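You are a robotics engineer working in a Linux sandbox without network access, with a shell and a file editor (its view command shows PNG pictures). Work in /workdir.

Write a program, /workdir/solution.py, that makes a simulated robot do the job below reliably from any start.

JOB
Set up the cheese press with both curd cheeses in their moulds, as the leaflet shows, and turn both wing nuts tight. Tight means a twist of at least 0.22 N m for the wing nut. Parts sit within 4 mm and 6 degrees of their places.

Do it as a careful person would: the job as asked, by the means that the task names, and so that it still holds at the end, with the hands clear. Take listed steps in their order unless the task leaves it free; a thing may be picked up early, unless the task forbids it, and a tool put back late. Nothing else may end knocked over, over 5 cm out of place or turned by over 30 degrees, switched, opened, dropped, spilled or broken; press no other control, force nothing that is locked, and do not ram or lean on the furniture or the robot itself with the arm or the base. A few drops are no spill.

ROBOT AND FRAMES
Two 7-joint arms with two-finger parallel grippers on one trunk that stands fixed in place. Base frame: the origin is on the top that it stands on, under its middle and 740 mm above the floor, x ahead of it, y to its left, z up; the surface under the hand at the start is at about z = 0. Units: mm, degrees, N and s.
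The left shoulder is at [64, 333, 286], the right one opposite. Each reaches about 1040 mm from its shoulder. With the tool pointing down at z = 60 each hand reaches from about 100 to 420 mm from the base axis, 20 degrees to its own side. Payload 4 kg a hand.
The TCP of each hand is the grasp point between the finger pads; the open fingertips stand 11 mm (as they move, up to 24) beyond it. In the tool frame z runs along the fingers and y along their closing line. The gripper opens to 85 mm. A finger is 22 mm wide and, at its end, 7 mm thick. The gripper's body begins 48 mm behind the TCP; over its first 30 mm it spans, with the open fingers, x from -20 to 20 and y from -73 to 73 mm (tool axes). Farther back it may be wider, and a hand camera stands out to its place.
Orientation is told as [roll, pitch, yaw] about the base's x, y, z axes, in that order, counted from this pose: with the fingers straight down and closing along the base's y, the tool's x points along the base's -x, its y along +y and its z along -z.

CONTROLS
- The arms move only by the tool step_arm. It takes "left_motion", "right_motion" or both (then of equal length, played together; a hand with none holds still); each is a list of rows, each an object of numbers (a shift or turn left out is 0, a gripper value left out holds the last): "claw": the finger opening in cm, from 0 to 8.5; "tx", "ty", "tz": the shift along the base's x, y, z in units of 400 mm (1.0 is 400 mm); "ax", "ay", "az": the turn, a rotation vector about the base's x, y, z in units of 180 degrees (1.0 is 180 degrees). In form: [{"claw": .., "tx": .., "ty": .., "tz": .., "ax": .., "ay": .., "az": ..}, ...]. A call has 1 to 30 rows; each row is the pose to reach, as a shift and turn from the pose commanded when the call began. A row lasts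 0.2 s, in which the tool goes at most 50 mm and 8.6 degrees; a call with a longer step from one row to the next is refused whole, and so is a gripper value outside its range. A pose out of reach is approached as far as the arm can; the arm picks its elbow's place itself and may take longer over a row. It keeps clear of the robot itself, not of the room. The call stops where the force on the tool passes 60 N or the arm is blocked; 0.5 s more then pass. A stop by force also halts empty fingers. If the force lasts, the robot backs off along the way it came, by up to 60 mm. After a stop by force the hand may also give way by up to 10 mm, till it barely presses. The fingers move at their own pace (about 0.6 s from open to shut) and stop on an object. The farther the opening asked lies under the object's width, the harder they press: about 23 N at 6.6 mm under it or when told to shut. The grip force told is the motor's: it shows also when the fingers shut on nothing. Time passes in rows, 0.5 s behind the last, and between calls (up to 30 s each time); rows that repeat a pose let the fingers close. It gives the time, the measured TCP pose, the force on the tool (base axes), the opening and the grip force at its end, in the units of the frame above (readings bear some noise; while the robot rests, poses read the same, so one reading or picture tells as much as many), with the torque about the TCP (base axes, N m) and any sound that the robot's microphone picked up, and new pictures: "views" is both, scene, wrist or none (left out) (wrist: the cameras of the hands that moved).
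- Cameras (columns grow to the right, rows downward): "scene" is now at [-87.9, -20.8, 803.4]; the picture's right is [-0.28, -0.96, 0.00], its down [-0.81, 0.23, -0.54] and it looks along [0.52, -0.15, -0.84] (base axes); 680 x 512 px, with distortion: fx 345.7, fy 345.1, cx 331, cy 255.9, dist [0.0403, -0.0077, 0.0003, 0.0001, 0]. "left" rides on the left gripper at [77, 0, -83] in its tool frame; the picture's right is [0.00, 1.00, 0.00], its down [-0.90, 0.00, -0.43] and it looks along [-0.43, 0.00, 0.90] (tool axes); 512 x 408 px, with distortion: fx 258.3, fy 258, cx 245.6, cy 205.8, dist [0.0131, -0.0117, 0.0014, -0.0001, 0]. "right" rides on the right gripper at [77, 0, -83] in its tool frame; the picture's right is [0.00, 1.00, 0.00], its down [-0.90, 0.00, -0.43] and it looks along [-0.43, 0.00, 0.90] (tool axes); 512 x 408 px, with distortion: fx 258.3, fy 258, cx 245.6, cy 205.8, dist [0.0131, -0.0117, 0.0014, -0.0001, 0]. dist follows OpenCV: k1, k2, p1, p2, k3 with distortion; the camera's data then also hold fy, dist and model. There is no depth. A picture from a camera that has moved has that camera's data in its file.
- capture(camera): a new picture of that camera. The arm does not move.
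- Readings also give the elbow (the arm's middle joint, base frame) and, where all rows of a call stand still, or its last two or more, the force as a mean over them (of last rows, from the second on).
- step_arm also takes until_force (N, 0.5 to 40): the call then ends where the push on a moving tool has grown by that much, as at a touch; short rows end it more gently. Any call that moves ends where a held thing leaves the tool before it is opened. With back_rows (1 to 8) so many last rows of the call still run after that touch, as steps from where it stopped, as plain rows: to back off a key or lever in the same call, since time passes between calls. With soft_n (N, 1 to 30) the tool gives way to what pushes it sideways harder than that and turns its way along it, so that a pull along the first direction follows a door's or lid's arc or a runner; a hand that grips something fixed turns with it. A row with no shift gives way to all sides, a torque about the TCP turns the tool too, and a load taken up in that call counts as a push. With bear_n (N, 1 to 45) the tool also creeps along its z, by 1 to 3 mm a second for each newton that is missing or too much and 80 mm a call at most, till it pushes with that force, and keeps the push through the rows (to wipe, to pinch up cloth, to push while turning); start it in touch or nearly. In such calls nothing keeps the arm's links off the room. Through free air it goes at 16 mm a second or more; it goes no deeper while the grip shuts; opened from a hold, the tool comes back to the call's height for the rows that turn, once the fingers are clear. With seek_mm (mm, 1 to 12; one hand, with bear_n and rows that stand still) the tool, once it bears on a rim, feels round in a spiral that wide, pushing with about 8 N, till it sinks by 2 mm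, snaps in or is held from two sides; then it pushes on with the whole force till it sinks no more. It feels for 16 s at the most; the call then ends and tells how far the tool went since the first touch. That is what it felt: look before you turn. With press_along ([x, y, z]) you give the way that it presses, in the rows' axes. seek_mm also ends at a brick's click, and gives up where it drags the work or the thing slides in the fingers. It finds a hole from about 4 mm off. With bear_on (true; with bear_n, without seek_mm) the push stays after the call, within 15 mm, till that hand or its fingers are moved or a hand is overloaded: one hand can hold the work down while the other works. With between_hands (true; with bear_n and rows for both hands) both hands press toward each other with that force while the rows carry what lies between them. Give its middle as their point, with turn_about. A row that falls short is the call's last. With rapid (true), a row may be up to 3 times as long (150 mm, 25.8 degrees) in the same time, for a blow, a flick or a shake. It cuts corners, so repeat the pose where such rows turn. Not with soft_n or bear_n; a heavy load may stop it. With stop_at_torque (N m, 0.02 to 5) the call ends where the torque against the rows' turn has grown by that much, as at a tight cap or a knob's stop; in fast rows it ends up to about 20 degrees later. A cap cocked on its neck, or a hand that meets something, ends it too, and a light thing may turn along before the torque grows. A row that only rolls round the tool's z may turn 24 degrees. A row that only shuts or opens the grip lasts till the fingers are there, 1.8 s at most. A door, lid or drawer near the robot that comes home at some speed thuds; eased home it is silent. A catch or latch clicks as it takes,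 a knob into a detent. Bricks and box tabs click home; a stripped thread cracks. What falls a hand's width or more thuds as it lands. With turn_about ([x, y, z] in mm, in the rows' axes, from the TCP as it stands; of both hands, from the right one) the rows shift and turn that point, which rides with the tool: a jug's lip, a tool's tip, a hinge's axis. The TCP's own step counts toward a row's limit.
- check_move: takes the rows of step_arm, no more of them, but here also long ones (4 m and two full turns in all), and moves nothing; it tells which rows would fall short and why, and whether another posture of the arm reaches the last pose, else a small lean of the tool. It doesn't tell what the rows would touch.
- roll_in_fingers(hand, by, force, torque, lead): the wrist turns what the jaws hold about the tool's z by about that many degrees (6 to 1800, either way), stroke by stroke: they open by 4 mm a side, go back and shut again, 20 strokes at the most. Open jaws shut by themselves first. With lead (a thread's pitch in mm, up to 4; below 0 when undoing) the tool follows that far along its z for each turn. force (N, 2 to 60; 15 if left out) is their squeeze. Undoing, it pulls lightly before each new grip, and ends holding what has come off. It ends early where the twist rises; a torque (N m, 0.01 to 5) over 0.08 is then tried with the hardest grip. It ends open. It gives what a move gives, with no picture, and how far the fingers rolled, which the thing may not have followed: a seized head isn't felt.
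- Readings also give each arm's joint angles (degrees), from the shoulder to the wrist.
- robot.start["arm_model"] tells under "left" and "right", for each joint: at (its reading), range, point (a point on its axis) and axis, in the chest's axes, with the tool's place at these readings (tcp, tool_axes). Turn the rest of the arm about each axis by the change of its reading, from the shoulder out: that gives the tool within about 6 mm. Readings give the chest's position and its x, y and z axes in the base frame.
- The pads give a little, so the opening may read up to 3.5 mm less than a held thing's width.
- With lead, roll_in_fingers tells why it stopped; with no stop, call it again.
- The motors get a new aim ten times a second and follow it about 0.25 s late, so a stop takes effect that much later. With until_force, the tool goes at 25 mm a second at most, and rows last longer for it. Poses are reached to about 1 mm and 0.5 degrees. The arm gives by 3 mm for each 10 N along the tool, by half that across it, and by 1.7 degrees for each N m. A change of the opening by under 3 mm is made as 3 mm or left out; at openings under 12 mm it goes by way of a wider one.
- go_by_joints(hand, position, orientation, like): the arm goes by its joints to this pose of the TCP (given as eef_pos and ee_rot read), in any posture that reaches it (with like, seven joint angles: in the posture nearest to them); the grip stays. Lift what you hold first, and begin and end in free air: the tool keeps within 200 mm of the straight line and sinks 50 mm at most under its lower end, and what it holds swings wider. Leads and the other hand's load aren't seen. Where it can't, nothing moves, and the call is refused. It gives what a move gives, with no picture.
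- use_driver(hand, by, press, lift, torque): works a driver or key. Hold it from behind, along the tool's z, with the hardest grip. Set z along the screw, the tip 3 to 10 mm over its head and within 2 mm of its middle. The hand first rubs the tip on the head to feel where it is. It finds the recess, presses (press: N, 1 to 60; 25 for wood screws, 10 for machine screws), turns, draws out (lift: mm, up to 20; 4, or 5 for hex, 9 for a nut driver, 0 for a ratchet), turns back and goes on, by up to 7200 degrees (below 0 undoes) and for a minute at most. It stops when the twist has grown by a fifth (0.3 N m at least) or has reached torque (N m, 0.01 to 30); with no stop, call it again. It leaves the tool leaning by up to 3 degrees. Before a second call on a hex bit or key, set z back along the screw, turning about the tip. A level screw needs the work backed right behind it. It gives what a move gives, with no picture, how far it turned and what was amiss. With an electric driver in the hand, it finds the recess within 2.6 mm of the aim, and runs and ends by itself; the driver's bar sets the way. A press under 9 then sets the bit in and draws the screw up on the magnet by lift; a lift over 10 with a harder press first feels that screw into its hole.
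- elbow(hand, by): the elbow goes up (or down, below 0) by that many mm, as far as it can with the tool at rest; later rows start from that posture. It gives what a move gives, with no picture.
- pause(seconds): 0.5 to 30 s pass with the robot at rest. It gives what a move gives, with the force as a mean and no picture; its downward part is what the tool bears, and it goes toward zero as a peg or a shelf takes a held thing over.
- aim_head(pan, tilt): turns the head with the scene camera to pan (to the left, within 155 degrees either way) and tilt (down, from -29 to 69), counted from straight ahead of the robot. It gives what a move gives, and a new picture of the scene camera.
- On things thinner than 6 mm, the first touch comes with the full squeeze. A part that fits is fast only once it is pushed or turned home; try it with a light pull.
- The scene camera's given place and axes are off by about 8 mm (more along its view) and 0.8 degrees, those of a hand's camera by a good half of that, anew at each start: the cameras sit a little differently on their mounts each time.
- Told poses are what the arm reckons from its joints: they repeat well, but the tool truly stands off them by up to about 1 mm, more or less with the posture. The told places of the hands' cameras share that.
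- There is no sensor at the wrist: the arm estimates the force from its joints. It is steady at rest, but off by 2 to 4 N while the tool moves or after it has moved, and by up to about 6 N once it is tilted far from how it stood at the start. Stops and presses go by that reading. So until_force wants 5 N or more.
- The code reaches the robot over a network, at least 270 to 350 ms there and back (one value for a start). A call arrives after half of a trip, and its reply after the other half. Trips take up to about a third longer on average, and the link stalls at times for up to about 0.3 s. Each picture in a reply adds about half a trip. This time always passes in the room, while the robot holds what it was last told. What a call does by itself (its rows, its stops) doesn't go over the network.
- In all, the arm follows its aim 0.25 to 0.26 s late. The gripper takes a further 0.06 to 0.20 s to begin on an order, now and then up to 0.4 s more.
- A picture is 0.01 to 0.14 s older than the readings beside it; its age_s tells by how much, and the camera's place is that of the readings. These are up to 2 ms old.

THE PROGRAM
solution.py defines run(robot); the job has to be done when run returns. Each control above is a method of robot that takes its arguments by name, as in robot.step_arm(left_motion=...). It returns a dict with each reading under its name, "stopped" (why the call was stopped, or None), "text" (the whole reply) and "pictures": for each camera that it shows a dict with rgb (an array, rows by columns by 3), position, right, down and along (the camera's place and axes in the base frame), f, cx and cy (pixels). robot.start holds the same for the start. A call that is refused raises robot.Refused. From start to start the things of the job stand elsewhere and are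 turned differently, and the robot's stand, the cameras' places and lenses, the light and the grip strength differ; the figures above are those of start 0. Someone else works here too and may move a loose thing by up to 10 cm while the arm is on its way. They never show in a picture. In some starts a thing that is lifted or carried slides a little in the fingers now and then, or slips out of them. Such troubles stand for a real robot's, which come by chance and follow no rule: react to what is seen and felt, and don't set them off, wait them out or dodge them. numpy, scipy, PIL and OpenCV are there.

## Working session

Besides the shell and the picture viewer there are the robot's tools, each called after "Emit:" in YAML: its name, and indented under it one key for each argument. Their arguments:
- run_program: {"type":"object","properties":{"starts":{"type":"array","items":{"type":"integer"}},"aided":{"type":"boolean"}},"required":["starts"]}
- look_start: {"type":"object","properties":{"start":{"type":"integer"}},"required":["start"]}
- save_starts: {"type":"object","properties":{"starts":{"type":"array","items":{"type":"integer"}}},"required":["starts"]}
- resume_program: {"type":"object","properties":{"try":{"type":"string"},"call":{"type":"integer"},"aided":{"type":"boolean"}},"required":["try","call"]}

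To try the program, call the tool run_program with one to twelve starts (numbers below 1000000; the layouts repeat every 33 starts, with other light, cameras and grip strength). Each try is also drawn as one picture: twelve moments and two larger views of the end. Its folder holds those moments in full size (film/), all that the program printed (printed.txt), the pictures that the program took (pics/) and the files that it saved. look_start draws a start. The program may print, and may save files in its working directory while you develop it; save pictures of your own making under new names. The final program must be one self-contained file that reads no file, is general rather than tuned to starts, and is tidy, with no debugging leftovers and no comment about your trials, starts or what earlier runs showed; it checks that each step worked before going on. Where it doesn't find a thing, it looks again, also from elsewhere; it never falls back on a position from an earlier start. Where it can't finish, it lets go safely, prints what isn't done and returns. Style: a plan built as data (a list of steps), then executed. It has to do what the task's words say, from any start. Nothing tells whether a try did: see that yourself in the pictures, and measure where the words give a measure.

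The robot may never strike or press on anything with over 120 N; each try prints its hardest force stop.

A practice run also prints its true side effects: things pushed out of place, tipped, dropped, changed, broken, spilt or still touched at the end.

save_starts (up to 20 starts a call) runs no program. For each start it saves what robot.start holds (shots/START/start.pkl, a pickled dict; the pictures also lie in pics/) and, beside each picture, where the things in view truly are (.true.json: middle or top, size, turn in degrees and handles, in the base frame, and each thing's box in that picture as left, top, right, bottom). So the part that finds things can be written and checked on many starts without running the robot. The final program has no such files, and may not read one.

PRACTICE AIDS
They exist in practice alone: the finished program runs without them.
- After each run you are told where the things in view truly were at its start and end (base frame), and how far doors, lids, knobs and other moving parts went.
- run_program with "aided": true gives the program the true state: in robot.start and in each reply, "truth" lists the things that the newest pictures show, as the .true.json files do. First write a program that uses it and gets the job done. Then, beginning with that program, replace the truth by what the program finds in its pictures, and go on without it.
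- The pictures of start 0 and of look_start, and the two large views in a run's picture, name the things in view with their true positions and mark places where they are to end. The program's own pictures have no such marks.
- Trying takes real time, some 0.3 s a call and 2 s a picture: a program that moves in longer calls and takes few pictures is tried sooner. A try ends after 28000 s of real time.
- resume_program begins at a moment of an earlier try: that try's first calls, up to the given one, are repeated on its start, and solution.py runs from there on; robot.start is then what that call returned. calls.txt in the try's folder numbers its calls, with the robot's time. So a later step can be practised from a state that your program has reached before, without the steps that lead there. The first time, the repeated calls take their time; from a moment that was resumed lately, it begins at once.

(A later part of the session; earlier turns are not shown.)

```bash
cd /workdir; cat src/f_scene.py src/h_plan.py; cat dev/shim.py dev/plan.py dev/load.py dev/common.py
```

```text
# ------------------------------------------------------------------ what is known of the table

@dataclass(frozen=True)
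class Seat:
    """Where a kind of part belongs in the press."""
    host: str           # the part that guides it there
    span: float         # its distance from the middle of the press
    height: float       # of its foot over the table
    entry: float        # the height at which its foot meets the guide
    look: tuple         # from where it is lined up: aside of the seat and over the entry


SEATS = {
    "tray": Seat("base", 0, 24, 34, (0, 55)),
    "mould": Seat("tray", RING_SPAN, 28, 42, (0, 45)),
    "cheese": Seat("mould", RING_SPAN, 32, 76, (0, 45)),
    "follower": Seat("mould", RING_SPAN, 66, 76, (0, 45)),
    "wooden bar": Seat("base", 0, 93.5, POST_TOP, (55, 12)),
    "spring": Seat("base", POST_SPAN, 109.5, POST_TOP, (20, 12)),
    "red bar": Seat("base", 0, 133.5, POST_TOP, (50, 12)),
    "wing nut": Seat("base", POST_SPAN, 153.5, POST_TOP, (18, 12)),
}
NUT_HOME, THREAD_PITCH = 146.0, 1.25


class Scene:
    """The things on the table: those that lie loose and those of the press, by kind and side."""

    def __init__(self):
        self.loose, self.press, self.walls = [], {}, []
        self.area = Area(np.eye(4), (50, 1000), (-700, 700))
        self.ground = Area(np.eye(4), (50, 600), (-350, 350)).grid(40)
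        self.lost = {}

    @property
    def base(self):
        return self.press["base", 0]

    def things(self, *without):
        return [thing for thing in (*self.press.values(), *self.loose) if thing not in without]

    def loose_ones(self, kind):
        return [thing for thing in self.loose if thing.kind == kind]

    def host(self, kind, side):
        return self.press.get((SEATS[kind].host, side)) or self.press[SEATS[kind].host, 0]

    def seat(self, kind, side):
        seat, host = SEATS[kind], self.host(kind, side)
        pose = host.pose if host.kind == "mould" else host.pose @ shift(side * seat.span)
        return flat(*pose[:2, 3], yaw_of(pose), seat.height)

    def set_leaflet(self, leaflet):
        """The leaflet stands before the wall, and everything else lies in front of it or beside it."""
        self.walls = [block((-1000, 1000), (120, 300), (0, 900), leaflet.pose)]
        self.area = Area(leaflet.pose, (-650, 650), (-640, 120))
        self.ground = self.area.grid(40)

    def move_press(self, move):
        for part in self.press.values():
            part.pose = move @ part.pose

    def lose(self, thing):
        self.loose.remove(thing)
        self.lost[thing.kind] = thing.pose[:3, 3]

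    def overlook(self, view):
        """Find the leaflet and the base in a picture of the whole table; tells whether both are known."""
        view.balance(self.ground)
        if not self.loose:
            self.loose = find(view, ["leaflet"], [], self.area)[:1]
        if self.loose:
            self.set_leaflet(self.loose[0])
            self.press = {("base", 0): base for base in find(view, ["base"], self.loose, self.area)[:1]}
        return bool(self.press)

    def sight(self, view, thing, reach):
        """Measure a loose thing afresh; tells whether it is about where it was thought to be."""
        guesses = [thing.pose]
        if thing.kind == "cheese" and thing.range > 250:
            guesses += attitudes(thing.kind, shift(*centre_of(thing)[:2]))
        match, pose = fit(view, thing.kind, guesses, self.things(thing), reach, 12 if thing.kind == "wing nut" else 3)
        trace("  sight", thing.kind, match, difference(thing.pose, pose)[:3], lean_of(pose))
        if match < 0.85 * LOOKS[thing.kind].match:
            return False
        thing.pose, thing.range = pose, length(pose[:3, 3] - view.eye)
        return True

    def survey(self, view, held=None):
        """Check the loose things that a picture shows well, and seek in it those that are missing."""
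        view.balance(self.ground, solids_of(self.things()))
        for thing in list(self.loose):
            distance = length(thing.pose[:3, 3] - view.eye)
            if distance < max(0.9 * thing.range, 300) and Outline(view, thing, self.things(thing)).share > 0.6:
                if thing.kind == "leaflet":
                    self.sight(view, thing, 24)
                    self.set_leaflet(thing)
                elif not self.sight(view, thing, 9):
                    self.lose(thing)
        self.loose += find(view, self.missing(held), self.things(), self.area)

    def missing(self, held=None):
        kinds = [thing.kind for thing in self.things() + [held] if thing]
        return [kind for kind, looks in LOOKS.items() if kinds.count(kind) < looks.count]

    def sight_press(self, view, host=None):
        """Measure the press, then the part that is to guide the next one; tells whether it is there."""
        base, others = self.base, self.things(self.base)
        outline, moves = Outline(view, base, others), []
        poses = spread_out(base.pose, 7, 1, (-1, 0, 1))
        for start in (base.pose, poses[outline.match(poses).argmax()]):
            pose = refine(view, [Thing("base", start)], others, (2, 2, 0.5, 0.02, 0.02, 1)) @ start
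            moves.append((outline.match(pose) - 0.06 * len(moves), pose @ inverse(base.pose)))
        match, move = max(moves, key=first)
        trace("  press", match, outline.share, difference(base.pose, move @ base.pose))
        if match < 0.4:
            return False
        self.move_press(move)
        if host not in (None, base):
            host.pose = refine(view, [host], self.things(host), (1, 1, 0.1, 0.01, 0.01, 0.5)) @ host.pose
        return True

    def seek_press(self, view):
        """Find the press where it may have been moved to."""
        view.balance(self.ground, solids_of(self.loose))
        bare = len(self.press) == 1
        around = Area(shift(*self.base.pose[:2, 3]), (-150, 150), (-150, 150))
        options = []
        for _, _, place in spot(view, "base", around, view.clear_of(solids_of(self.loose))):
            match, pose = fit(view, "base", [place], self.loose, 18, 5)
            options.append((match, pose @ turn(z=180 * round(yaw_of(inverse(pose) @ self.base.pose) / 180))))
        match, pose = max(options, key=first, default=(0, None))
        trace("  seek press", match)
        if match > (0.45 if bare else 0.35):
            self.move_press(pose @ inverse(self.base.pose))
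        return self.sight_press(view)


def sight_held(view, part, grasp):
    """How well a picture shows a part in the fingers, and the tool's pose in the part's frame."""
    part.pose = view.tool @ inverse(grasp)
    pinch = view.tool @ shift(z=tip_reach(GRIPS[part.kind].width) - 6)
    poses = np.array([pinch @ shift(x, y, z) @ turn(y=pitch) @ inverse(pinch) @ part.pose for x in range(-10, 11)
                      for y in (-1, 0, 1) for z in (-2, 0, 2, 4, 6, 8) for pitch in (-8, -4, 0, 4, 8)])
    outline, options = Outline(view, part), []
    spread = (2, 1, 1.5, 1, 1 if part.kind == "wing nut" else 3, 0.01 if part.kind in ROUND else 1)
    for start in (part.pose, poses[outline.match(poses).argmax()]):
        pose = refine(view, [Thing(part.kind, start)], [], spread, pinch, (5, 3, 2, 1.5)) @ start
        options.append((outline.match(pose) - 0.05 * len(options), pose))
    match, part.pose = max(options, key=first)
    trace("  held", part.kind, [option[0] for option in options], difference(inverse(grasp), inverse(view.tool) @ part.pose))
    return match, inverse(part.pose) @ view.tool


# ------------------------------------------------------------------ the plan

@dataclass(frozen=True)
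class Step:
    text: str
    action: object
    arguments: tuple = ()


LEAFLET_ORDER = ("tray", "mould", "cheese", "follower", "wooden bar", "spring", "red bar", "wing nut")
ATTEMPTS = 7


def make_plan():
    names = {-1: "first ", 0: "", 1: "second "}
    plan = [Step("find the press", Job.find_press)]
    plan += [Step(f"measure the camera of the {hand} hand", Job.calibrate, (hand,)) for hand in HANDS]
    plan += [Step("look for the parts", Job.count_parts)]
    plan += [Step(f"set the {names[side]}{kind} in its place", Job.put, (kind, side))
             for kind in LEAFLET_ORDER for side in (SIDES if SEATS[kind].span else (0,))]
    plan += [Step(f"turn the {names[side]}wing nut tight", Job.tighten, (side,)) for side in SIDES]
    return plan


def carry_out(job, step):
    """Try a step, getting clear after each trouble; tells whether it was done."""
    for attempt in range(ATTEMPTS):
        try:
            if attempt:
                job.recover()
            step.action(job, *step.arguments)
            return True
        except (Trouble, job.body.robot.Refused) as trouble:
            print(f"{step.text}: {trouble}")
            trace("TROUBLE", step.text, trouble)
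    return False


def run(robot):
    job, plan = Job(robot), make_plan()
    while plan and carry_out(job, plan[0]):
        plan.pop(0)
    if job.scene.press:
        carry_out(job, Step("stand clear", Job.stand_clear))
    print("Not done: " + "; ".join(step.text for step in plan) if plan else "The press is set up and both wing nuts are tight.")


import pickle,traceback
np.set_printoptions(precision=2,suppress=True,linewidth=200)
JOB=None; TRACE=open('trace.txt','w')
def trace(*a):
    print(f"{JOB.body.readings['time']:.0f}" if JOB else '',*[f'{x:.2f}' if isinstance(x,(float,np.floating)) else np.array(x) if isinstance(x,list) else x for x in a],flush=True,file=TRACE)
NAMES={'cheese press base':'base','whey tray':'tray','wooden press bar':'wooden bar','red top bar':'red bar','cheese mould':'mould','curd cheese':'cheese','wooden follower':'follower','press spring':'spring','wing nut':'wing nut','curd board':'board','cheese press leaflet':'leaflet'}
LOG=open('log.pkl','wb'); COUNT=[0,0]
_init,_look,_call,_run,_carry=Job.__init__,Body.look,Body.call,run,carry_out
def init(self,robot):
    global JOB
    _init(self,robot); JOB=self
def call(self,control,**a):
    r=_call(self,control,**a); COUNT[1]+=1
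    for l in r.get('text','').splitlines():
        if any(w in l for w in('sound','hear','thud','crack','short')): trace('TEXT',COUNT[1],l[:150])
    return r
def state():
    s=JOB.scene
    return dict(mounts=dict(JOB.body.mounts),press={k:t.pose for k,t in s.press.items()},loose=[(t.kind,t.pose,t.range) for t in s.loose],hand=JOB.hand,commanded=dict(JOB.body.commanded),offsets=dict(JOB.body.offsets),held=JOB.held and JOB.held.kind,grasp=JOB.grasp,lost=dict(s.lost),calls=COUNT[1])
def look(self,hand):
    v=_look(self,hand); p=dict(self.readings['pictures'][hand]); p['rgb']=cv2.imencode('.jpg',p['rgb'],[cv2.IMWRITE_JPEG_QUALITY,98,cv2.IMWRITE_JPEG_SAMPLING_FACTOR,cv2.IMWRITE_JPEG_SAMPLING_FACTOR_444])[1]
    pickle.dump(dict(state(),hand=hand,pic=p,truth=self.readings.get('truth'),readings={k:x for k,x in self.readings.items() if k not in('pictures','text','truth')}),LOG); LOG.flush()
    trace('picture',COUNT[0],'call',COUNT[1]); COUNT[0]+=1
    for t in self.readings.get('truth') or []:
        if JOB.held and NAMES[t['name']]==JOB.held.kind and length(t['centre']-v.tool[:3,3])<70: trace('  truly held',carry(inverse(v.tool),np.array(t['centre'])),t['tilt'])
    return v
def carry_out(job,step):
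    trace('STEP',step.text,'call',COUNT[1]); return _carry(job,step)
def run(robot):
    try: _run(robot)
    except Exception: print(traceback.format_exc()[-400:]); trace(traceback.format_exc())
Job.__init__,Body.look,Body.call=init,look,call
import sys,time; from common import *; import load; S=load.load()
np.set_printoptions(precision=2,suppress=True,linewidth=200)
class R: pass
def mkjob(s):
    r=R(); r.start=start(s); job=S.Job(r); T=things_of(S,truth(s)); sc=job.scene
    sc.press={('base',0):[t for t in T if t.kind=='base'][0]}; sc.loose=[t for t in T if t.kind!='base']; sc.set_leaflet(sc.loose_ones('leaflet')[0]); return job
if __name__=='__main__':
  for s in map(int,sys.argv[1:]):
    job=mkjob(s); sc=job.scene; P=job.planner; row=[]; t0=time.time(); hand='right'
    for step in S.make_plan():
        if step.action==S.Job.put:
            kind,side=step.arguments; parts=sc.loose_ones(kind)
            plans=[p for t in parts for p in [P.transfer(t,t.pose,side,hand)] if p]
            plans=plans or [p for t in parts for p in [P.relay(t,side,hand)] if p]
            if plans:
                p=min(plans,key=lambda p:p.cost); hand=p.hand; row.append(f"{kind[:3]}:{'RELAY' if p.stop is not None else ''}{hand[0]}{S.lean_of(p.grasp):.0f}/{p.cost:.0f}"); sc.loose.remove(p.part)
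            else: row.append(kind+(':NONE' if parts else ':-'))
            sc.press[kind,side]=S.Thing(kind,sc.seat(kind,side))
        if step.action==S.Job.tighten: row.append('T:'+','.join(f'{h[0]}{l[0].cost:.1f}' for h in S.HANDS for l in [P.nut_lanes(h,step.arguments[0])] if l))
    print(s,*row,f'{time.time()-t0:.0f}s',flush=True)
import glob,os,re
def source(): return ''.join(open(f).read() for f in sorted(glob.glob('/workdir/src/[a-y]_*.py')))
def load(quiet=True):
    open('/workdir/dev/sol.py','w').write(source()+'\n\ndef trace(*a): '+('pass' if quiet else 'print(*a)')+'\n')
    import sol; return sol
def build(*names):
    open('/workdir/solution.py','w').write(source()+''.join(open('/workdir/dev/'+n+'.py').read() for n in ('shim',*names)))
if __name__=='__main__':
    import sys; build(*sys.argv[1:])
import json,pickle,numpy as np,cv2
def truth(s):
    return json.load(open(f'/workdir/shots/{s}/pics/000_scene.true.json'))['things']
def start(s):
    return pickle.load(open(f'/workdir/shots/{s}/start.pkl','rb'))
def readlog(run):
    f=open(f'/workdir/runs/{run}/log.pkl','rb'); L=[]
    while f.peek(1):
        x=pickle.load(f); L+=x if isinstance(x,list) else [x]
    for l in L:
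        if 'pic' in l and l['pic']['rgb'].ndim<3: l['pic']['rgb']=cv2.imdecode(l['pic']['rgb'],1)
    return L
NAMES={'cheese press base':'base','whey tray':'tray','wooden press bar':'wooden bar','red top bar':'red bar','cheese mould':'mould','curd cheese':'cheese','wooden follower':'follower','press spring':'spring','wing nut':'wing nut','curd board':'board','cheese press leaflet':'leaflet'}
def things_of(S,truth):
    return [S.Thing(NAMES[t['name']],S.flat(*t['centre'][:2],t['yaw'],max(0,t['foot_top_z'][0]))) for t in truth]
def overlay(view,outs,zoom=4,pad=12,poses=None,box=None):
    tr=[o.trace(o.thing.pose if poses is None else p)[0] for o,p in zip(outs,poses or outs)]
    al=np.vstack(tr)
    if box is None:
        lo=np.maximum(al.min(0)-pad,0).astype(int); hi=np.minimum(al.max(0)+pad,view.rgb.shape[1::-1]).astype(int)
    else: lo,hi=np.array(box[:2]),np.array(box[2:])
    if zoom>20: zoom=zoom/max(hi-lo)
    im=view.rgb[lo[1]:hi[1],lo[0]:hi[0]]; im=(255*(im/np.percentile(im,99.7)).clip(0,1)**0.8).astype(np.uint8)
    im=cv2.resize(im,None,fx=zoom,fy=zoom,interpolation=cv2.INTER_CUBIC)
    for p in (al-lo+.5)*zoom-.5: cv2.circle(im,(int(p[0]*16),int(p[1]*16)),16,(0,255,0),-1,cv2.LINE_AA,4)
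    return im
```

```bash
cd /workdir; sed -n 1,290p src/g_job.py
```

```text
# ------------------------------------------------------------------ ways to take and set parts

PITCHES = (0, 15, 30, 45)
STROKE = (-15.0, 180.0)
TIGHT = 0.45    # N m as read: twice what is asked, since the reading is coarse


def grasps(kind, pitch):
    """Tool poses in a part's frame; a pitched hand leans away from its camera."""
    grip, lean = GRIPS[kind], np.radians(pitch)
    inward = 5 - 11 * np.cos(lean) if pitch else 0
    tool = shift(inward, 0, grip.tips + 11 * np.sin(lean)) @ turn(y=pitch) @ DOWN @ shift(z=-tip_reach(grip.width))
    return [shift(*spot) @ tool for spot in grip.spots]


def turns_of(kind):
    return [turn(z=angle) for angle in (ANY_TURN if kind in ROUND else HALF_TURNS)]


def facing(kind, pose, wanted):
    """Of the turns in which a part at this pose looks the same, the one nearest to the wanted pose."""
    angle = yaw_of(inverse(pose) @ wanted)
    return pose @ turn(z=angle if kind in ROUND else 180 * round(angle / 180))


def way_down(tool):
    """The pose from which to look at a part, one just over it, and the grasp."""
    over = shift(z=25) @ tool
    return over @ shift(z=55 / tool[2, 2]), over, tool


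@dataclass
class Transfer:
    """A way to take a part: to its seat, or first to a stop on the table."""
    cost: float
    part: Thing
    hand: str
    grasp: np.ndarray
    lane: Lane
    stop: np.ndarray = None


class Planner:
    """Chooses hands, grasps and ways."""

    def __init__(self, body, scene):
        self.body, self.scene = body, scene

    @cached_property
    def rests(self):
        """For each arm a folded posture, turned outward as far as the wall allows."""
        rests = {}
        for hand, side in zip(HANDS, (1, -1)):
            arm = self.body.arms[hand]
            joints = arm.signs * [(side * swing, -5, 0, 100, 0, 85, 0) for swing in (85, 100, 70, 120, 140, 160, 50)]
            rests[hand] = joints[np.argmax(Space(arm, self.scene.walls, MAST).gap(joints, WIDE_OPEN))]
        return rests

    def space(self, hand, *without, rested=True):
        """The room of one arm, with the other arm at rest or as it stands."""
        idle = other(hand)
        return Space(self.body.arms[hand], solids_of(self.scene.things(*without)) + self.scene.walls,
                     MAST + self.body.solids(idle, self.rests[idle] if rested else None))

    def lanes(self, hand, ways, opening, *without, least=1.5):
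        return self.space(hand, *without).lanes(np.array(ways), opening, self.body.joints(hand), least)

    def table_lanes(self, hand, part, pose, grasp):
        """Ways down to a part that lies, or is to lie, at a pose."""
        ways = [way_down(tool) for spin in turns_of(part.kind) for tool in [pose @ spin @ grasp] if tool[2, 2] < -0.45]
        return self.lanes(hand, ways, GRIPS[part.kind].width + 18, part) if ways else []

    def seat_lanes(self, hand, kind, side, grasp):
        """Ways down to a seat: a pose over the posts, the one to look from, the entry and the lowest."""
        seat, pose, ways = SEATS[kind], self.scene.seat(kind, side), []
        for angle in ANY_TURN if side else HALF_TURNS:
            tool = pose @ turn(z=angle) @ grasp
            entry = shift(z=seat.entry - seat.height) @ tool
            lowest = shift(z=2 - GRIPS[kind].tips) @ entry if kind == "cheese" else tool
            for way in SIDES if seat.look[0] else (0,):
                look = shift(z=seat.look[1]) @ entry @ shift(y=way * seat.look[0])
                ways.append((shift(z=POST_TOP + 12 - seat.entry - seat.look[1]) @ look, look, entry, lowest))
        return self.lanes(hand, ways, GRIPS[kind].width + 10)

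    def nut_tool(self, side, yaw, tips):
        """The tool upright over a post, with its shut fingertips at a height."""
        place = self.scene.seat("wing nut", side)
        return flat(*place[:2, 3], yaw, tips + tip_reach(GRIPS["wing nut"].width)) @ DOWN

    def nut_lanes(self, hand, side):
        """Ways through a whole stroke at a nut, from a pose over its beginning."""
        ways = [[self.nut_tool(side, yaw, 200) @ turn(z=STROKE[0])]
                + [self.nut_tool(side, yaw, NUT_HOME + 4) @ turn(z=roll) for roll in np.linspace(*STROKE, 6)]
                for yaw in ANY_TURN]
        return self.lanes(hand, ways, 60, self.scene.press["wing nut", side])

    def transfer(self, part, pose, side, working):
        """The best way to take a part from a pose straight to its seat, or None."""
        options = []
        for pitch in PITCHES:
            for hand, grasp in product(HANDS, grasps(part.kind, pitch)):
                picks = self.table_lanes(hand, part, pose, grasp)
                seats = picks and self.seat_lanes(hand, part.kind, side, grasp)
                if seats:
                    cost = picks[0].cost + seats[0].cost + pitch / 15 + 0.4 * (hand != working)
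                    options.append(Transfer(cost, part, hand, grasp, picks[0]))
            if options and min(option.cost for option in options) < 3 + pitch / 15:
                break
        return min(options, key=lambda option: option.cost, default=None)

    def free_places(self, part, near):
        """Poses in the middle of the table with room round a part, the nearest to a point first."""
        middle = Area(self.scene.area.frame, (-450, 451), (-500, -90))
        places = [flat(*point[:2], yaw) for point in middle.grid(50)
                  for yaw in ((0,) if part.kind in ROUND else (0, 45, 90, 135))]
        solids = solids_of(self.scene.things(part)) + MAST + [solid for arm in self.body.arms.values() for solid in arm.column]
        gaps = clearance(np.array([carry(place, part_skin(part.kind)) for place in places]), 0, solids, 60)
        order = np.argsort([length(place[:2, 3] - near[:2]) - 6 * gap for place, gap in zip(places, gaps)])
        return [places[index] for index in order if gaps[index] > 20]

    def relay(self, part, side, working):
        """A way to take a part to a free place from which it can go to its seat, or None."""
        holds = [(pitch, hand, grasp, lanes[0]) for pitch in PITCHES for hand in HANDS for grasp in grasps(part.kind, pitch)
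                 for lanes in [self.table_lanes(hand, part, part.pose, grasp)] if lanes]
        holds = sorted(holds, key=lambda hold: hold[3].cost + hold[0] / 15)[:4]
        options = []
        for place in self.free_places(part, self.scene.base.pose[:3, 3])[:60] if holds else ():
            for pitch, hand, grasp, lane in holds:
                drops = self.table_lanes(hand, part, place, grasp)
                if drops:
                    onward = self.transfer(part, place, side, hand)
                    if onward:
                        cost = lane.cost + pitch / 15 + drops[0].cost + onward.cost
                        options.append(Transfer(cost, part, hand, grasp, lane, place))
                    break
            if len(options) == 4:
                break
        return min(options, key=lambda option: option.cost, default=None)

    def vantage(self, hand, weights, height):
        """How much of the weighted table the best place for a hand's camera shows, and its lane."""
        tools = np.array([flat(*point[:2], yaw, height) @ DOWN for point in self.scene.area.grid(110)
                          for yaw in range(0, 360, 45)])
        tools = tools[self.body.arms[hand].solve(tools)[1] > 3]
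        cameras = np.linalg.inv(tools @ CAMERA)
        x, y, depth = np.moveaxis(self.scene.ground @ cameras[:, :3, :3].transpose(0, 2, 1) + cameras[:, None, :3, 3], -1, 0)
        near = np.exp(-(np.hypot(np.hypot(x, y), depth) / (1.35 * height + 130)) ** 6)
        gains = ((np.abs(x) < 0.8 * depth) & (y > -0.65 * depth) & (y < 0.12 * depth)) * near @ weights
        best = np.argsort(-gains)[:40]
        options = [(gains[best[lane.index]] / (1 + lane.cost / 3), lane)
                   for lane in self.lanes(hand, tools[best, None], WIDE_OPEN, least=20)]
        return max(options, key=first, default=(0, None))


# ------------------------------------------------------------------ the job

class Job:
    """The steps of the work; each raises Trouble where its check fails, and can then be tried again."""

    def __init__(self, robot):
        self.body, self.scene = Body(robot), Scene()
        self.planner = Planner(self.body, self.scene)
        self.hand, self.held, self.grasp = HANDS[0], None, None
        self.unseen, self.misses = None, 0

    # -------------------------------------------------------------- going about

    def travel(self, hand, joints):
        body = self.body
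        load = carry(inverse(self.grasp), part_skin(self.held.kind)) if self.held else None
        route = self.planner.space(hand, rested=False).route(body.joints(hand), joints, body.opening(hand), load)
        if route is None:
            raise Trouble(f"the {hand} arm has no clear way")
        for posture in route:
            body.swing(hand, posture)

    def rest(self, hand):
        posture = np.r_[self.planner.rests[hand][:6], self.body.joints(hand)[6]]
        if np.abs(self.body.joints(hand) - posture).max() > 10:
            self.travel(hand, posture)

    def use(self, hand):
        """Make this the working hand."""
        self.rest(other(hand))
        self.hand = hand

    def rise(self, height):
        """Take the working hand up to a height, or as near to it as the arm reaches."""
        body, hand = self.body, self.hand
        poses = line(body.aim(hand), shift(z=max(0, height - body.aim(hand)[2, 3])) @ body.aim(hand), 10)
        while poses and body.arms[hand].follow(body.joints(hand), poses) is None:
            poses.pop()
        if poses:
            body.glide(hand, poses[-1], step=15)

    # -------------------------------------------------------------- looking

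    def look(self):
        """A picture by the working hand; what it holds is measured in it."""
        view = self.body.look(self.hand)
        if self.held:
            match, self.grasp = sight_held(view, self.held, self.grasp)
            if not self.grips() or match < 0.2:
                raise Trouble(f"the {self.held.kind} is not in the fingers as it should be")
            view.screens += self.held.solids
        return view

    def grips(self):
        """Whether the fingers are stopped by the part."""
        grip = GRIPS[self.held.kind]
        return max(grip.asked + 0.7, grip.width - 4.5) < self.body.opening(self.hand) < grip.width + 3

    def survey(self, view):
        self.scene.survey(view, self.held)
        ground = self.scene.ground
        shown = view.shows(ground + (0, 0, 5), solids_of(self.scene.things())) & view.frames(view.project(ground), 30)
        self.unseen = self.unseen * np.where(shown, np.clip((length(ground - view.eye) / 600) ** 6, 0.03, 1), 1)

    def find_press(self):
        """Find the leaflet and the base with the head's camera, from elsewhere if need be."""
        body = self.body
        pan, tilt = body.readings["head pan, tilt"]
        if not self.scene.overlook(body.overview()):
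            for hand in HANDS:
                pose, shoulder = body.aim(hand), body.arms[hand].shoulder
                inward = (shoulder - pose[:3, 3]) * (1 - 330 / length((shoulder - pose[:3, 3])[:2]))
                body.glide(hand, shift(z=380 - pose[2, 3]) @ pose, shift(*inward[:2], 380 - pose[2, 3]) @ pose)
            for aside in (0, 35, -35):
                body.call("aim_head", pan=pan + aside, tilt=tilt)
                if self.scene.overlook(body.overview()):
                    break
            else:
                raise Trouble("the leaflet and the base of the press are not to be seen")
        self.unseen = np.ones(len(self.scene.ground))

    def calibrate(self, hand):
        """Find how a hand's camera truly sits, from views of the base all round."""
        body, scene, views, seen = self.body, self.scene, [], []
        self.use(hand)
        sense = -1 if body.joints(hand)[6] > 0 else 1
        for roll, distance, aside in ((-135, 290, 30), (-45, 350, -30), (45, 290, 30), (135, 350, -30)):
            middle = shift(*scene.base.pose[:2, 3], 60)
            axis = unit(np.cross((0, 0, 1), body.arms[hand].shoulder - middle[:3, 3]))
            for lean in PITCHES:
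                ways = [[middle @ turn(*lean * axis) @ turn(z=yaw) @ shift(-20, aside, distance - 125) @ DOWN]
                        for yaw in range(0, 360, 10)]
                lanes = [lane for lane in self.planner.lanes(hand, ways, WIDE_OPEN, least=20)
                         if abs(lane.joints[6] - sense * roll) < 20]
                if lanes:
                    self.travel(hand, lanes[0].joints)
                    views.append(body.look(hand))
                    seen.append(self.base_in(views[-1], 16 if seen else 40))
                    break
        mount, base, matches = find_mount(views, seen)
        trace("calibrated", hand, difference(np.eye(4), mount), matches)
        if len(views) < 3 or min(matches) < 0.4:
            raise Trouble(f"the pictures of the {hand} hand do not agree")
        body.mounts[hand], scene.base.pose = mount, base
        for view in views:
            self.survey(view)

    def base_in(self, view, reach):
        """The pose at which the bare base appears in the picture of a camera that may sit a little off."""
        scene = self.scene
        _, pose = fit(view, "base", [scene.base.pose], scene.loose, reach)
        pose = refine(view, [Thing("base", pose)], scene.loose, (5, 5, 10, 1, 1, 1), reaches=(8, 6, 4, 3, 2)) @ pose
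        if Outline(view, Thing("base", pose), scene.loose).match(pose) < 0.45:
            self.rise(330)
            scene.seek_press(self.body.look(self.hand))
            raise Trouble("the base is not where it was")
        scene.base.pose = flat(*pose[:2, 3], yaw_of(pose))
        return pose

    def explore(self, enough, looks):
        """Look at what has been seen least, till there is enough."""
        for _ in range(looks):
            if enough():
                return
            if self.unseen.sum() < 8:
                self.unseen, self.misses = np.ones_like(self.unseen), self.misses + 1
            height = 220 if self.misses % 2 else 290
            options = [(gain * (1 if hand == self.hand else 0.4), hand, lane) for hand in HANDS
                       for gain, lane in [self.planner.vantage(hand, self.unseen, height)] if lane]
            gain, hand, lane = max(options, key=first)
            trace("explore", hand, gain, self.unseen.sum(), self.scene.missing(self.held))
            self.use(hand)
            self.travel(hand, lane.joints)
            self.survey(self.look())
```

```bash
cd /workdir; sed -n 290,560p src/g_job.py
```

```text
            self.survey(self.look())
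            if gain < 2:
                self.unseen[:] = 0

    def count_parts(self):
        self.explore(lambda: not set(self.scene.missing()) & set(SEATS), 6)

    def seek(self, kind):
        """Look for a part, first round where one was lost."""
        scene = self.scene
        if kind in scene.lost:
            self.unseen = 0.02 + 4 * np.exp(-(length(scene.ground[:, :2] - scene.lost.pop(kind)[:2]) / 130) ** 2)
        self.explore(lambda: scene.loose_ones(kind), 12)
        if not scene.loose_ones(kind):
            raise Trouble(f"no {kind} is to be found")

    def recover(self):
        """After trouble: go up, and find out what is in the hand and where the press stands."""
        body, scene, hand = self.body, self.scene, self.hand
        if self.held and not self.grips():
            scene.lost[self.held.kind], self.held = body.pose(hand)[:3, 3], None
        if not self.held:
            self.rise(body.aim(hand)[2, 3] + 40)
            body.set_fingers(hand, WIDE_OPEN)
        self.rise(230)

    # -------------------------------------------------------------- picking and setting down

    def lower(self, *targets, step, seat, force=7):
        """Go down under guard till the hand is at the height of `seat` or blocked; tells how far above it ends."""
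        body, hand = self.body, self.hand
        for _ in range(5):
            before = body.aim(hand)[2, 3]
            legs = [(target, stride) for target, stride in zip(targets, step) if target[2, 3] < before - 0.1]
            stopped = legs and body.glide(hand, *map(first, legs), step=[stride for _, stride in legs], until_force=force)
            above = body.pose(hand)[2, 3] - seat[2, 3]
            trace("  lower", stopped and stopped[:60], above, body.force(hand))
            if self.held and not self.grips():
                raise Trouble(f"the {self.held.kind} has left the fingers")
            if not stopped or above < 2 or before - body.aim(hand)[2, 3] < 1:
                break
        return above

    def pick(self, plan):
        body, scene, hand, part = self.body, self.scene, plan.hand, plan.part
        grip, wanted = GRIPS[part.kind], plan.lane.tools[-1] @ inverse(plan.grasp)
        self.use(hand)
        self.travel(hand, plan.lane.joints)
        view = self.look()
        if not scene.sight(view, part, 12):
            scene.lose(part)
        self.survey(view)
        if part not in scene.loose:
            raise Trouble(f"the {part.kind} is not where it was")
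        way = np.array(way_down(facing(part.kind, part.pose, wanted) @ plan.grasp))
        if not self.planner.lanes(hand, [way], grip.width + 18, part, least=0.5):
            raise Trouble(f"the {part.kind} has to be taken another way")
        body.glide(hand, way[1], step=15, opening=grip.width + 18)
        if not scene.sight(self.look(), part, 3):
            scene.lose(part)
            raise Trouble(f"the {part.kind} is not where it was")
        part.pose = facing(part.kind, part.pose, wanted)
        top, over, goal = way_down(part.pose @ plan.grasp)
        if self.lower(shift(z=20) @ goal, goal, step=(4, 4), seat=goal, force=8) > 3:
            raise Trouble(f"the fingers do not get down beside the {part.kind}")
        self.grasp = inverse(part.pose) @ body.pose(hand)
        self.grasp[1, 3] = plan.grasp[1, 3]
        body.set_fingers(hand, grip.asked)
        trace("  closed", body.opening(hand), body.squeeze(hand))
        scene.loose.remove(part)
        self.held = part
        if not self.grips():
            raise Trouble(f"the fingers missed the {part.kind}")
        body.glide(hand, over, top, step=(8, 20))
        self.look()

    def let_go(self):
        part, self.held = self.held, None
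        part.pose = self.body.pose(self.hand) @ inverse(self.grasp)
        self.body.set_fingers(self.hand, GRIPS[part.kind].width + 10)
        return part

    def set_down(self, places):
        """Set what the hand holds on the table, at the first of these places that it can reach."""
        body, hand, part = self.body, self.hand, self.held
        lane = next((lanes[0] for place in places for lanes in [self.planner.table_lanes(hand, part, place, self.grasp)]
                     if lanes), None)
        if lane is None:
            raise Trouble(f"there is no place for the {part.kind}")
        place = lane.tools[-1] @ inverse(self.grasp)
        self.travel(hand, lane.joints)
        self.survey(self.look())
        if clearance(carry(place, part_skin(part.kind))[None], 0, solids_of(self.scene.things()))[0] < 10:
            raise Trouble(f"the place for the {part.kind} is taken")
        top, over, goal = way_down(place @ self.grasp)
        body.glide(hand, over, step=15)
        self.lower(shift(z=4) @ goal, shift(z=-2) @ goal, step=(4, 1.2), seat=goal, force=6)
        self.let_go()
        part.pose, part.range = place, np.inf
        self.scene.loose.append(part)
        body.glide(hand, over, top, step=(8, 20))

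    def fetch(self, kind, side):
        """Take up a part so that it can go to its seat, by way of a stop if no one grasp does for both."""
        self.seek(kind)
        parts, planner = self.scene.loose_ones(kind), self.planner
        plans = [plan for part in parts for plan in [planner.transfer(part, part.pose, side, self.hand)] if plan]
        plans = plans or [plan for part in parts for plan in [planner.relay(part, side, self.hand)] if plan]
        if not plans:
            for part in parts:
                self.scene.lose(part)
            raise Trouble(f"no hand can take the {kind} to the press")
        plan = min(plans, key=lambda plan: plan.cost)
        trace("FETCH", kind, side, plan.hand, plan.cost, plan.part.pose[:3, 3], lean_of(plan.grasp), plan.stop is not None)
        self.pick(plan)
        if plan.stop is not None:
            self.set_down([plan.stop])

    # -------------------------------------------------------------- building the press

    def sight_press(self, host=None):
        view = self.look()
        if not self.scene.sight_press(view, host):
            self.rise(330)
            self.scene.seek_press(self.look())
            raise Trouble("the press is not where it was")
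        return view

    def put(self, kind, side):
        """Set a part into its seat."""
        body, scene, seat = self.body, self.scene, SEATS[kind]
        for _ in range(3):
            if not self.held:
                self.fetch(kind, side)
        hand, lanes = self.hand, self.held and self.planner.seat_lanes(self.hand, kind, side, self.grasp)
        if not lanes:
            if self.held:
                self.set_down(self.planner.free_places(self.held, scene.base.pose[:3, 3]))
            raise Trouble(f"the {kind} cannot be brought to its seat")
        top, look, entry, _ = lanes[0].tools
        spin = turn(z=yaw_of(inverse(scene.seat(kind, side)) @ entry @ inverse(self.grasp)))

        def tool(height):
            return shift(z=height - seat.height) @ scene.seat(kind, side) @ spin @ self.grasp

        self.travel(hand, lanes[0].joints)
        if seat.entry < POST_TOP:
            self.sight_press()
            body.glide(hand, tool(seat.entry + seat.look[1]), step=12)
        self.sight_press(scene.host(kind, side))
        body.glide(hand, tool(seat.entry + 8), step=12)
        planned = tool(seat.entry)
        self.look()
        slid = difference(planned, tool(seat.entry))
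        if length(slid[:3]) > 1.5 or length(slid[3:]) > 1.5:
            body.glide(hand, tool(seat.entry + 8), step=6)
            self.look()
        if kind == "cheese":
            goal = tool(seat.entry + 2 - GRIPS[kind].tips)
            above = self.lower(tool(seat.entry + 4), goal, step=(2, 1.5), seat=goal)
        else:
            heights = (seat.entry + 4, seat.entry - 5, seat.height + 4, seat.height - (1.5 if kind == "follower" else 3))
            above = self.lower(*map(tool, heights), step=(2, 1.2, 5, 1.2), seat=tool(seat.height))
        if above > 3:
            body.glide(hand, tool(seat.entry + 10), step=6)
            raise Trouble(f"the {kind} jams {above:.0f} mm over its seat")
        part = scene.press[kind, side] = self.let_go()
        part.pose = scene.seat(kind, side) @ spin
        body.glide(hand, tool(seat.entry + 10), look, step=(10, 25))
        body.set_fingers(hand, WIDE_OPEN)
        self.check_seated(kind, side)
        body.glide(hand, top, step=25)

    def check_seated(self, kind, side):
        scene, view = self.scene, self.look()
        part = scene.press[kind, side]
        others = scene.things(part)
        pose = refine(view, [part], others, (2, 2, 1, 0.5, 0.5, 0.01 if kind in ROUND else 1), reaches=(5, 3, 2)) @ part.pose
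        match = Outline(view, part, others).match(pose)
        view.balance(scene.ground, solids_of(others))
        face = carry(pose, probes(kind)[0])
        colour = np.mean(view.sample(view.likeness(kind).astype(np.float32), view.project(face)))
        trace("  seated", kind, match, colour, difference(part.pose, pose))
        if match < 0.6 * LOOKS[kind].match or apart(pose, part.pose) > 3.5:
            del scene.press[kind, side]
            scene.lost[kind] = part.pose[:3, 3]
            raise Trouble(f"the {kind} is not in its seat")
        part.pose = flat(*pose[:2, 3], yaw_of(pose), SEATS[kind].height)

    def tighten(self, side):
        """Run a wing nut down its post by half turns, and turn it tight."""
        body, planner, nut = self.body, self.planner, self.scene.press["wing nut", side]
        options = [(lanes[0].cost + 0.6 * (hand != self.hand), hand, lanes[0]) for hand in HANDS
                   for lanes in [planner.nut_lanes(hand, side)] if lanes]
        if not options:
            raise Trouble("no hand can turn the wing nut")
        _, hand, lane = min(options, key=first)
        yaw = yaw_of(lane.tools[-1] @ turn(z=-STROKE[1]) @ DOWN)
        self.use(hand)
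        self.travel(hand, lane.joints)
        view = self.sight_press()
        place = self.scene.seat("wing nut", side)
        guesses = [pose for drop in (0, 4, 7.5) for pose in attitudes("wing nut", shift(z=-drop) @ place)]
        match, nut.pose = fit(view, "wing nut", guesses, self.scene.things(nut), 1, 12)
        trace("TIGHTEN", side, hand, lane.cost, lane.joints, match, difference(place, nut.pose))
        if match < 0.2:
            raise Trouble("the wing nut is not on its post")
        roll, idle = (yaw - yaw_of(nut.pose) - STROKE[0]) % 180 + STROKE[0], []
        body.glide(hand, planner.nut_tool(side, yaw, 200) @ turn(z=roll), opening=60)
        for stroke in range(18):
            home = planner.nut_tool(side, yaw, max(NUT_HOME + 4, nut.pose[2, 3] + 2 - stroke * THREAD_PITCH / 2))
            if stroke:
                roll = STROKE[0]
                rolls = np.r_[STROKE[1], np.linspace(STROKE[1], roll, 16), roll, roll]
                body.play(hand, [home @ turn(z=angle) for angle in rolls], [60] * 18 + [0])
            else:
                body.glide(hand, home @ turn(z=roll), step=8)
                body.set_fingers(hand, 0)
            if abs(body.opening(hand) - GRIPS["wing nut"].width) > 3.5:
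                body.set_fingers(hand, 60)
                raise Trouble("the fingers missed the wing nut")
            if self.turn_nut(home, roll, idle, pressed=stroke < 2):
                break
            idle.append(body.twist(hand))
        else:
            body.set_fingers(hand, 60)
            raise Trouble("the wing nut does not get tight")
        body.glide(hand, body.aim(hand) @ turn(z=-15))
        body.set_fingers(hand, 60)
        body.glide(hand, shift(z=50) @ body.aim(hand), step=15)
        nut.pose[2, 3] = NUT_HOME

    def turn_nut(self, home, roll, idle, pressed):
        """One stroke, in small steps once the twist rises; tells whether the nut is tight."""
        body, hand, careful = self.body, self.hand, 0
        while roll < STROKE[1] - 1:
            goal = roll + 2.5 if careful else STROKE[1]
            rolls = np.linspace(roll, goal, int((goal - roll) / 9) + 2)[1:]
            options = {"bear_n": 5} if pressed and not careful else {}
            stopped = body.play(hand, [home @ turn(z=angle) for angle in rolls], stop_at_torque=0.5, **options)
            roll = goal + (yaw_of(inverse(home @ turn(z=goal)) @ body.aim(hand)) - 10) % -360 + 10 if stopped else goal
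            twist = body.twist(hand) - np.median(idle or [0])
            trace("  turn", stopped and stopped[:60], roll, twist, body.opening(hand), body.pose(hand)[2, 3], body.force(hand), body.joints(hand)[[2, 6]])
            if twist > TIGHT:
                return True
            careful = 10 if stopped else max(careful - 1, 0)
        return False

    def stand_clear(self):
        """Leave whatever is held on the table, and take both hands away."""
        if self.held:
            self.set_down(self.planner.free_places(self.held, self.body.pose(self.hand)[:3, 3]))
        self.rest(self.hand)
        self.rest(other(self.hand))
```

```bash
cd /workdir/dev; python3 load.py; python3 -c "
import ast;ast.parse(open('/workdir/solution.py').read())"; wc -l ../solution.py; ls ../runs
```

```text
1839 ../solution.py
003_start0
004_start1
005_start12
006_start12
006_start21
006_start27
007_start12
008_start12
008_start21
008_start27
009_start12
009_start21
009_start27
010_start21
011_start21
012_start21
```

Emit:
run_program:
  starts: [0,1,2]
  aided: true

```text
start 0: the program ran to its end; ended at 954 s after 543 calls; force stops 0; side effects: none; picture: runs/013_start0/film.png
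truly, at the start (base frame, mm): cheese press base middle [284.0, -242.0, 80.0], turned -159.0 degrees; whey tray middle [393.0, 11.0, 9.0], turned -1.0 degrees; wooden press bar middle [517.0, -442.0, 8.0], turned -89.0 degrees; red top bar middle [462.0, -734.0, 6.0], turned -177.0 degrees; cheese mould middle [549.0, -158.0, 24.0], turned 113.0 degrees; curd cheese middle [634.0, -581.0, 17.0], turned -65.0 degrees; wooden follower middle [496.0, 290.0, 14.0], turned -142.0 degrees; press spring middle [436.0, -648.0, 12.0], turned -138.0 degrees; cheese mould middle [388.0, 193.0, 24.0], turned 145.0 degrees; curd cheese middle [297.0, -584.0, 23.0], turned -82.0 degrees; wooden follower middle [681.0, 139.0, 14.0], turned -91.0 degrees; press spring middle [577.0, -489.0, 12.0], turned -123.0 degrees; wing nut middle [568.0, 83.0, 9.0], turned -77.0 degrees; wing nut middle [710.0, 41.0, 9.0], turned 55.0 degrees; curd board middle [289.0, -476.0, 5.0], turned -67.0 degrees; cheese press leaflet middle [746.0, -255.0, 133.0], turned -89.0 degrees
truly, at the end (base frame, mm): cheese press base middle [284.0, -242.0, 80.0], turned -159.0 degrees; whey tray middle [285.0, -243.0, 33.0], turned 21.0 degrees; wooden press bar middle [284.0, -242.0, 102.0], turned -159.0 degrees; red top bar middle [284.0, -242.0, 140.0], turned -159.0 degrees; cheese mould middle [248.0, -258.0, 52.0], turned 75.0 degrees; curd cheese middle [324.0, -230.0, 49.0], turned -131.0 degrees; wooden follower middle [324.0, -229.0, 80.0], turned -152.0 degrees; press spring middle [191.0, -278.0, 122.0], turned -12.0 degrees; cheese mould middle [323.0, -229.0, 52.0], turned 166.0 degrees; wooden follower middle [249.0, -257.0, 80.0], turned 154.0 degrees; wing nut middle [379.0, -206.0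, 162.0], turned -68.0 degrees; wing nut middle [710.0, 41.0, 9.0], turned 55.0 degrees; curd board middle [289.0, -476.0, 5.0], turned -67.0 degrees
set the first cheese in its place: the cheese is not where it was
set the first cheese in its place: the right arm was stopped: stopped in row 3 (right hand): the held thing left the tool; the commanded pose is now the measured one
set the first cheese in its place: the cheese is not where it was
set the first cheese in its place: the cheese is not where it was
set the second cheese in its place: the fingers missed the cheese
set the second cheese in its place: the fingers missed the cheese
set the second cheese in its place: the fingers missed the cheese
set the second cheese in its place: the cheese cannot be brought to its seat
set the second wing nut in its place: no wing nut is to be found
set the second wing nut in its place: no wing nut is to be found
set the second wing nut in its place: no wing nut is to be found
set the second wing nut in its place: no wing nut is to be found
set the second wing nut in its place: no wing nut is to be found
set the second wing nut in its place: no wing nut is to be found
set the second wing nut in its place: no wing nut is to be found
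Not done: set the second wing nut in its place; turn the first wing nut tight; turn the second wing nut tight

start 1: the program ran to its end; ended at 949 s after 393 calls; force stops 0; side effects: none; picture: runs/013_start1/film.png
truly, at the start (base frame, mm): cheese press base middle [497.0, 1.0, 80.0], turned 95.0 degrees; whey tray middle [409.0, 259.0, 9.0], turned -88.0 degrees; wooden press bar middle [234.0, -42.0, 8.0], turned 108.0 degrees; red top bar middle [594.0, -386.0, 6.0], turned 84.0 degrees; cheese mould middle [226.0, 335.0, 24.0], turned 51.0 degrees; curd cheese middle [542.0, -198.0, 17.0], turned -112.0 degrees; wooden follower middle [306.0, 241.0, 14.0], turned 31.0 degrees; press spring middle [459.0, -516.0, 12.0], turned -177.0 degrees; cheese mould middle [566.0, 226.0, 24.0], turned 60.0 degrees; curd cheese middle [400.0, -278.0, 27.0], turned -50.0 degrees; wooden follower middle [352.0, 480.0, 14.0], turned -55.0 degrees; press spring middle [430.0, -420.0, 12.0], turned -14.0 degrees; wing nut middle [549.0, 360.0, 9.0], turned -86.0 degrees; wing nut middle [352.0, 54.0, 9.0], turned 25.0 degrees; curd board middle [425.0, -281.0, 5.0], turned -94.0 degrees; cheese press leaflet middle [737.0, -14.0, 133.0], turned -91.0 degrees
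truly, at the end (base frame, mm): cheese press base middle [497.0, 1.0, 80.0], turned 95.0 degrees; whey tray middle [497.0, 1.0, 33.0], turned -85.0 degrees; wooden press bar middle [497.0, 0.0, 104.0], turned 94.0 degrees; red top bar middle [497.0, 0.0, 141.0], turned 95.0 degrees; cheese mould middle [500.0, -39.0, 52.0], turned -35.0 degrees; wooden follower middle [496.0, 40.0, 80.0], turned 5.0 degrees; press spring middle [504.0, -100.0, 127.0], turned -83.0 degrees; cheese mould middle [496.0, 41.0, 52.0], turned 3.0 degrees; wooden follower middle [501.0, -38.0, 80.0], turned -157.0 degrees; press spring middle [489.0, 101.0, 120.0], turned 93.0 degrees; wing nut middle [505.0, -101.0, 161.0], turned -49.0 degrees; wing nut middle [489.0, 102.0, 153.0], turned 138.0 degrees
set the first cheese in its place: the cheese is not where it was
set the second cheese in its place: the right arm was stopped: stopped (right hand): the held thing left the tool; the commanded pose is now the measured one
set the first wing nut in its place: the wing nut jams 7 mm over its seat
set the first wing nut in its place: the wing nut jams 6 mm over its seat
The press is set up and both wing nuts are tight.

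start 2: the program ran to its end; ended at 177 s after 60 calls; force stops 0; side effects: none; picture: runs/013_start2/film.png
truly, at the start (base frame, mm): cheese press base middle [313.0, 163.0, 80.0], turned 172.0 degrees; whey tray middle [636.0, 292.0, 9.0], turned -91.0 degrees; wooden press bar middle [200.0, -200.0, 8.0], turned 43.0 degrees; red top bar middle [246.0, -298.0, 6.0], turned 22.0 degrees; cheese mould middle [466.0, 0.0, 24.0], turned -33.0 degrees; curd cheese middle [409.0, -130.0, 17.0], turned 103.0 degrees; wooden follower middle [870.0, 306.0, 14.0], turned -116.0 degrees; press spring middle [4.0, -237.0, 12.0], turned 57.0 degrees; cheese mould middle [475.0, 348.0, 24.0], turned 52.0 degrees; curd cheese middle [176.0, 34.0, 17.0], turned 50.0 degrees; wooden follower middle [832.0, 412.0, 14.0], turned 31.0 degrees; press spring middle [-26.0, -141.0, 12.0], turned 7.0 degrees; wing nut middle [756.0, 224.0, 9.0], turned -22.0 degrees; wing nut middle [717.0, 167.0, 9.0], turned 49.0 degrees; cheese press leaflet middle [632.0, -142.0, 133.0], turned -133.0 degrees; curd board middle [202.0, -81.0, 5.0], turned -135.0 degrees
truly, at the end (base frame, mm): cheese press base middle [313.0, 163.0, 80.0], turned 172.0 degrees; whey tray middle [636.0, 292.0, 9.0], turned -91.0 degrees; wooden press bar middle [200.0, -200.0, 8.0], turned 43.0 degrees; red top bar middle [246.0, -298.0, 6.0], turned 22.0 degrees; cheese mould middle [466.0, 0.0, 24.0], turned -33.0 degrees; curd cheese middle [409.0, -130.0, 17.0], turned 103.0 degrees; wooden follower middle [870.0, 306.0, 14.0], turned -116.0 degrees; press spring middle [4.0, -237.0, 12.0], turned 57.0 degrees; cheese mould middle [475.0, 348.0, 24.0], turned 52.0 degrees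; curd cheese middle [176.0, 34.0, 17.0], turned 50.0 degrees; wooden follower middle [832.0, 412.0, 14.0], turned 31.0 degrees; press spring middle [-26.0, -141.0, 12.0], turned 7.0 degrees; wing nut middle [756.0, 224.0, 9.0], turned -22.0 degrees; wing nut middle [717.0, 167.0, 9.0], turned 49.0 degrees; cheese press leaflet middle [632.0, -142.0, 133.0], turned -133.0 degrees
set the tray in its place: the right arm has no clear way
set the tray in its place: the right arm has no clear way
set the tray in its place: the right arm has no clear way
set the tray in its place: the right arm has no clear way
set the tray in its place: the right arm has no clear way
set the tray in its place: the right arm has no clear way
set the tray in its place: the right arm has no clear way
stand clear: the right arm has no clear way
stand clear: the right arm has no clear way
stand clear: the right arm has no clear way
stand clear: the right arm has no clear way
stand clear: the right arm has no clear way
stand clear: the right arm has no clear way
stand clear: the right arm has no clear way
Not done: set the tray in its place; set the first mould in its place; set the second mould in its place; set the first cheese in its place; set the second cheese in its place; set the first follower in its place; set the second follower in its place; set the wooden bar in its place; set the first spring in its place; set the second spring in its place; set the red bar in its place; set the first wing nut in its place; set the second wing nut in its place; turn the first wing nut tight; turn the second wing nut tight
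```

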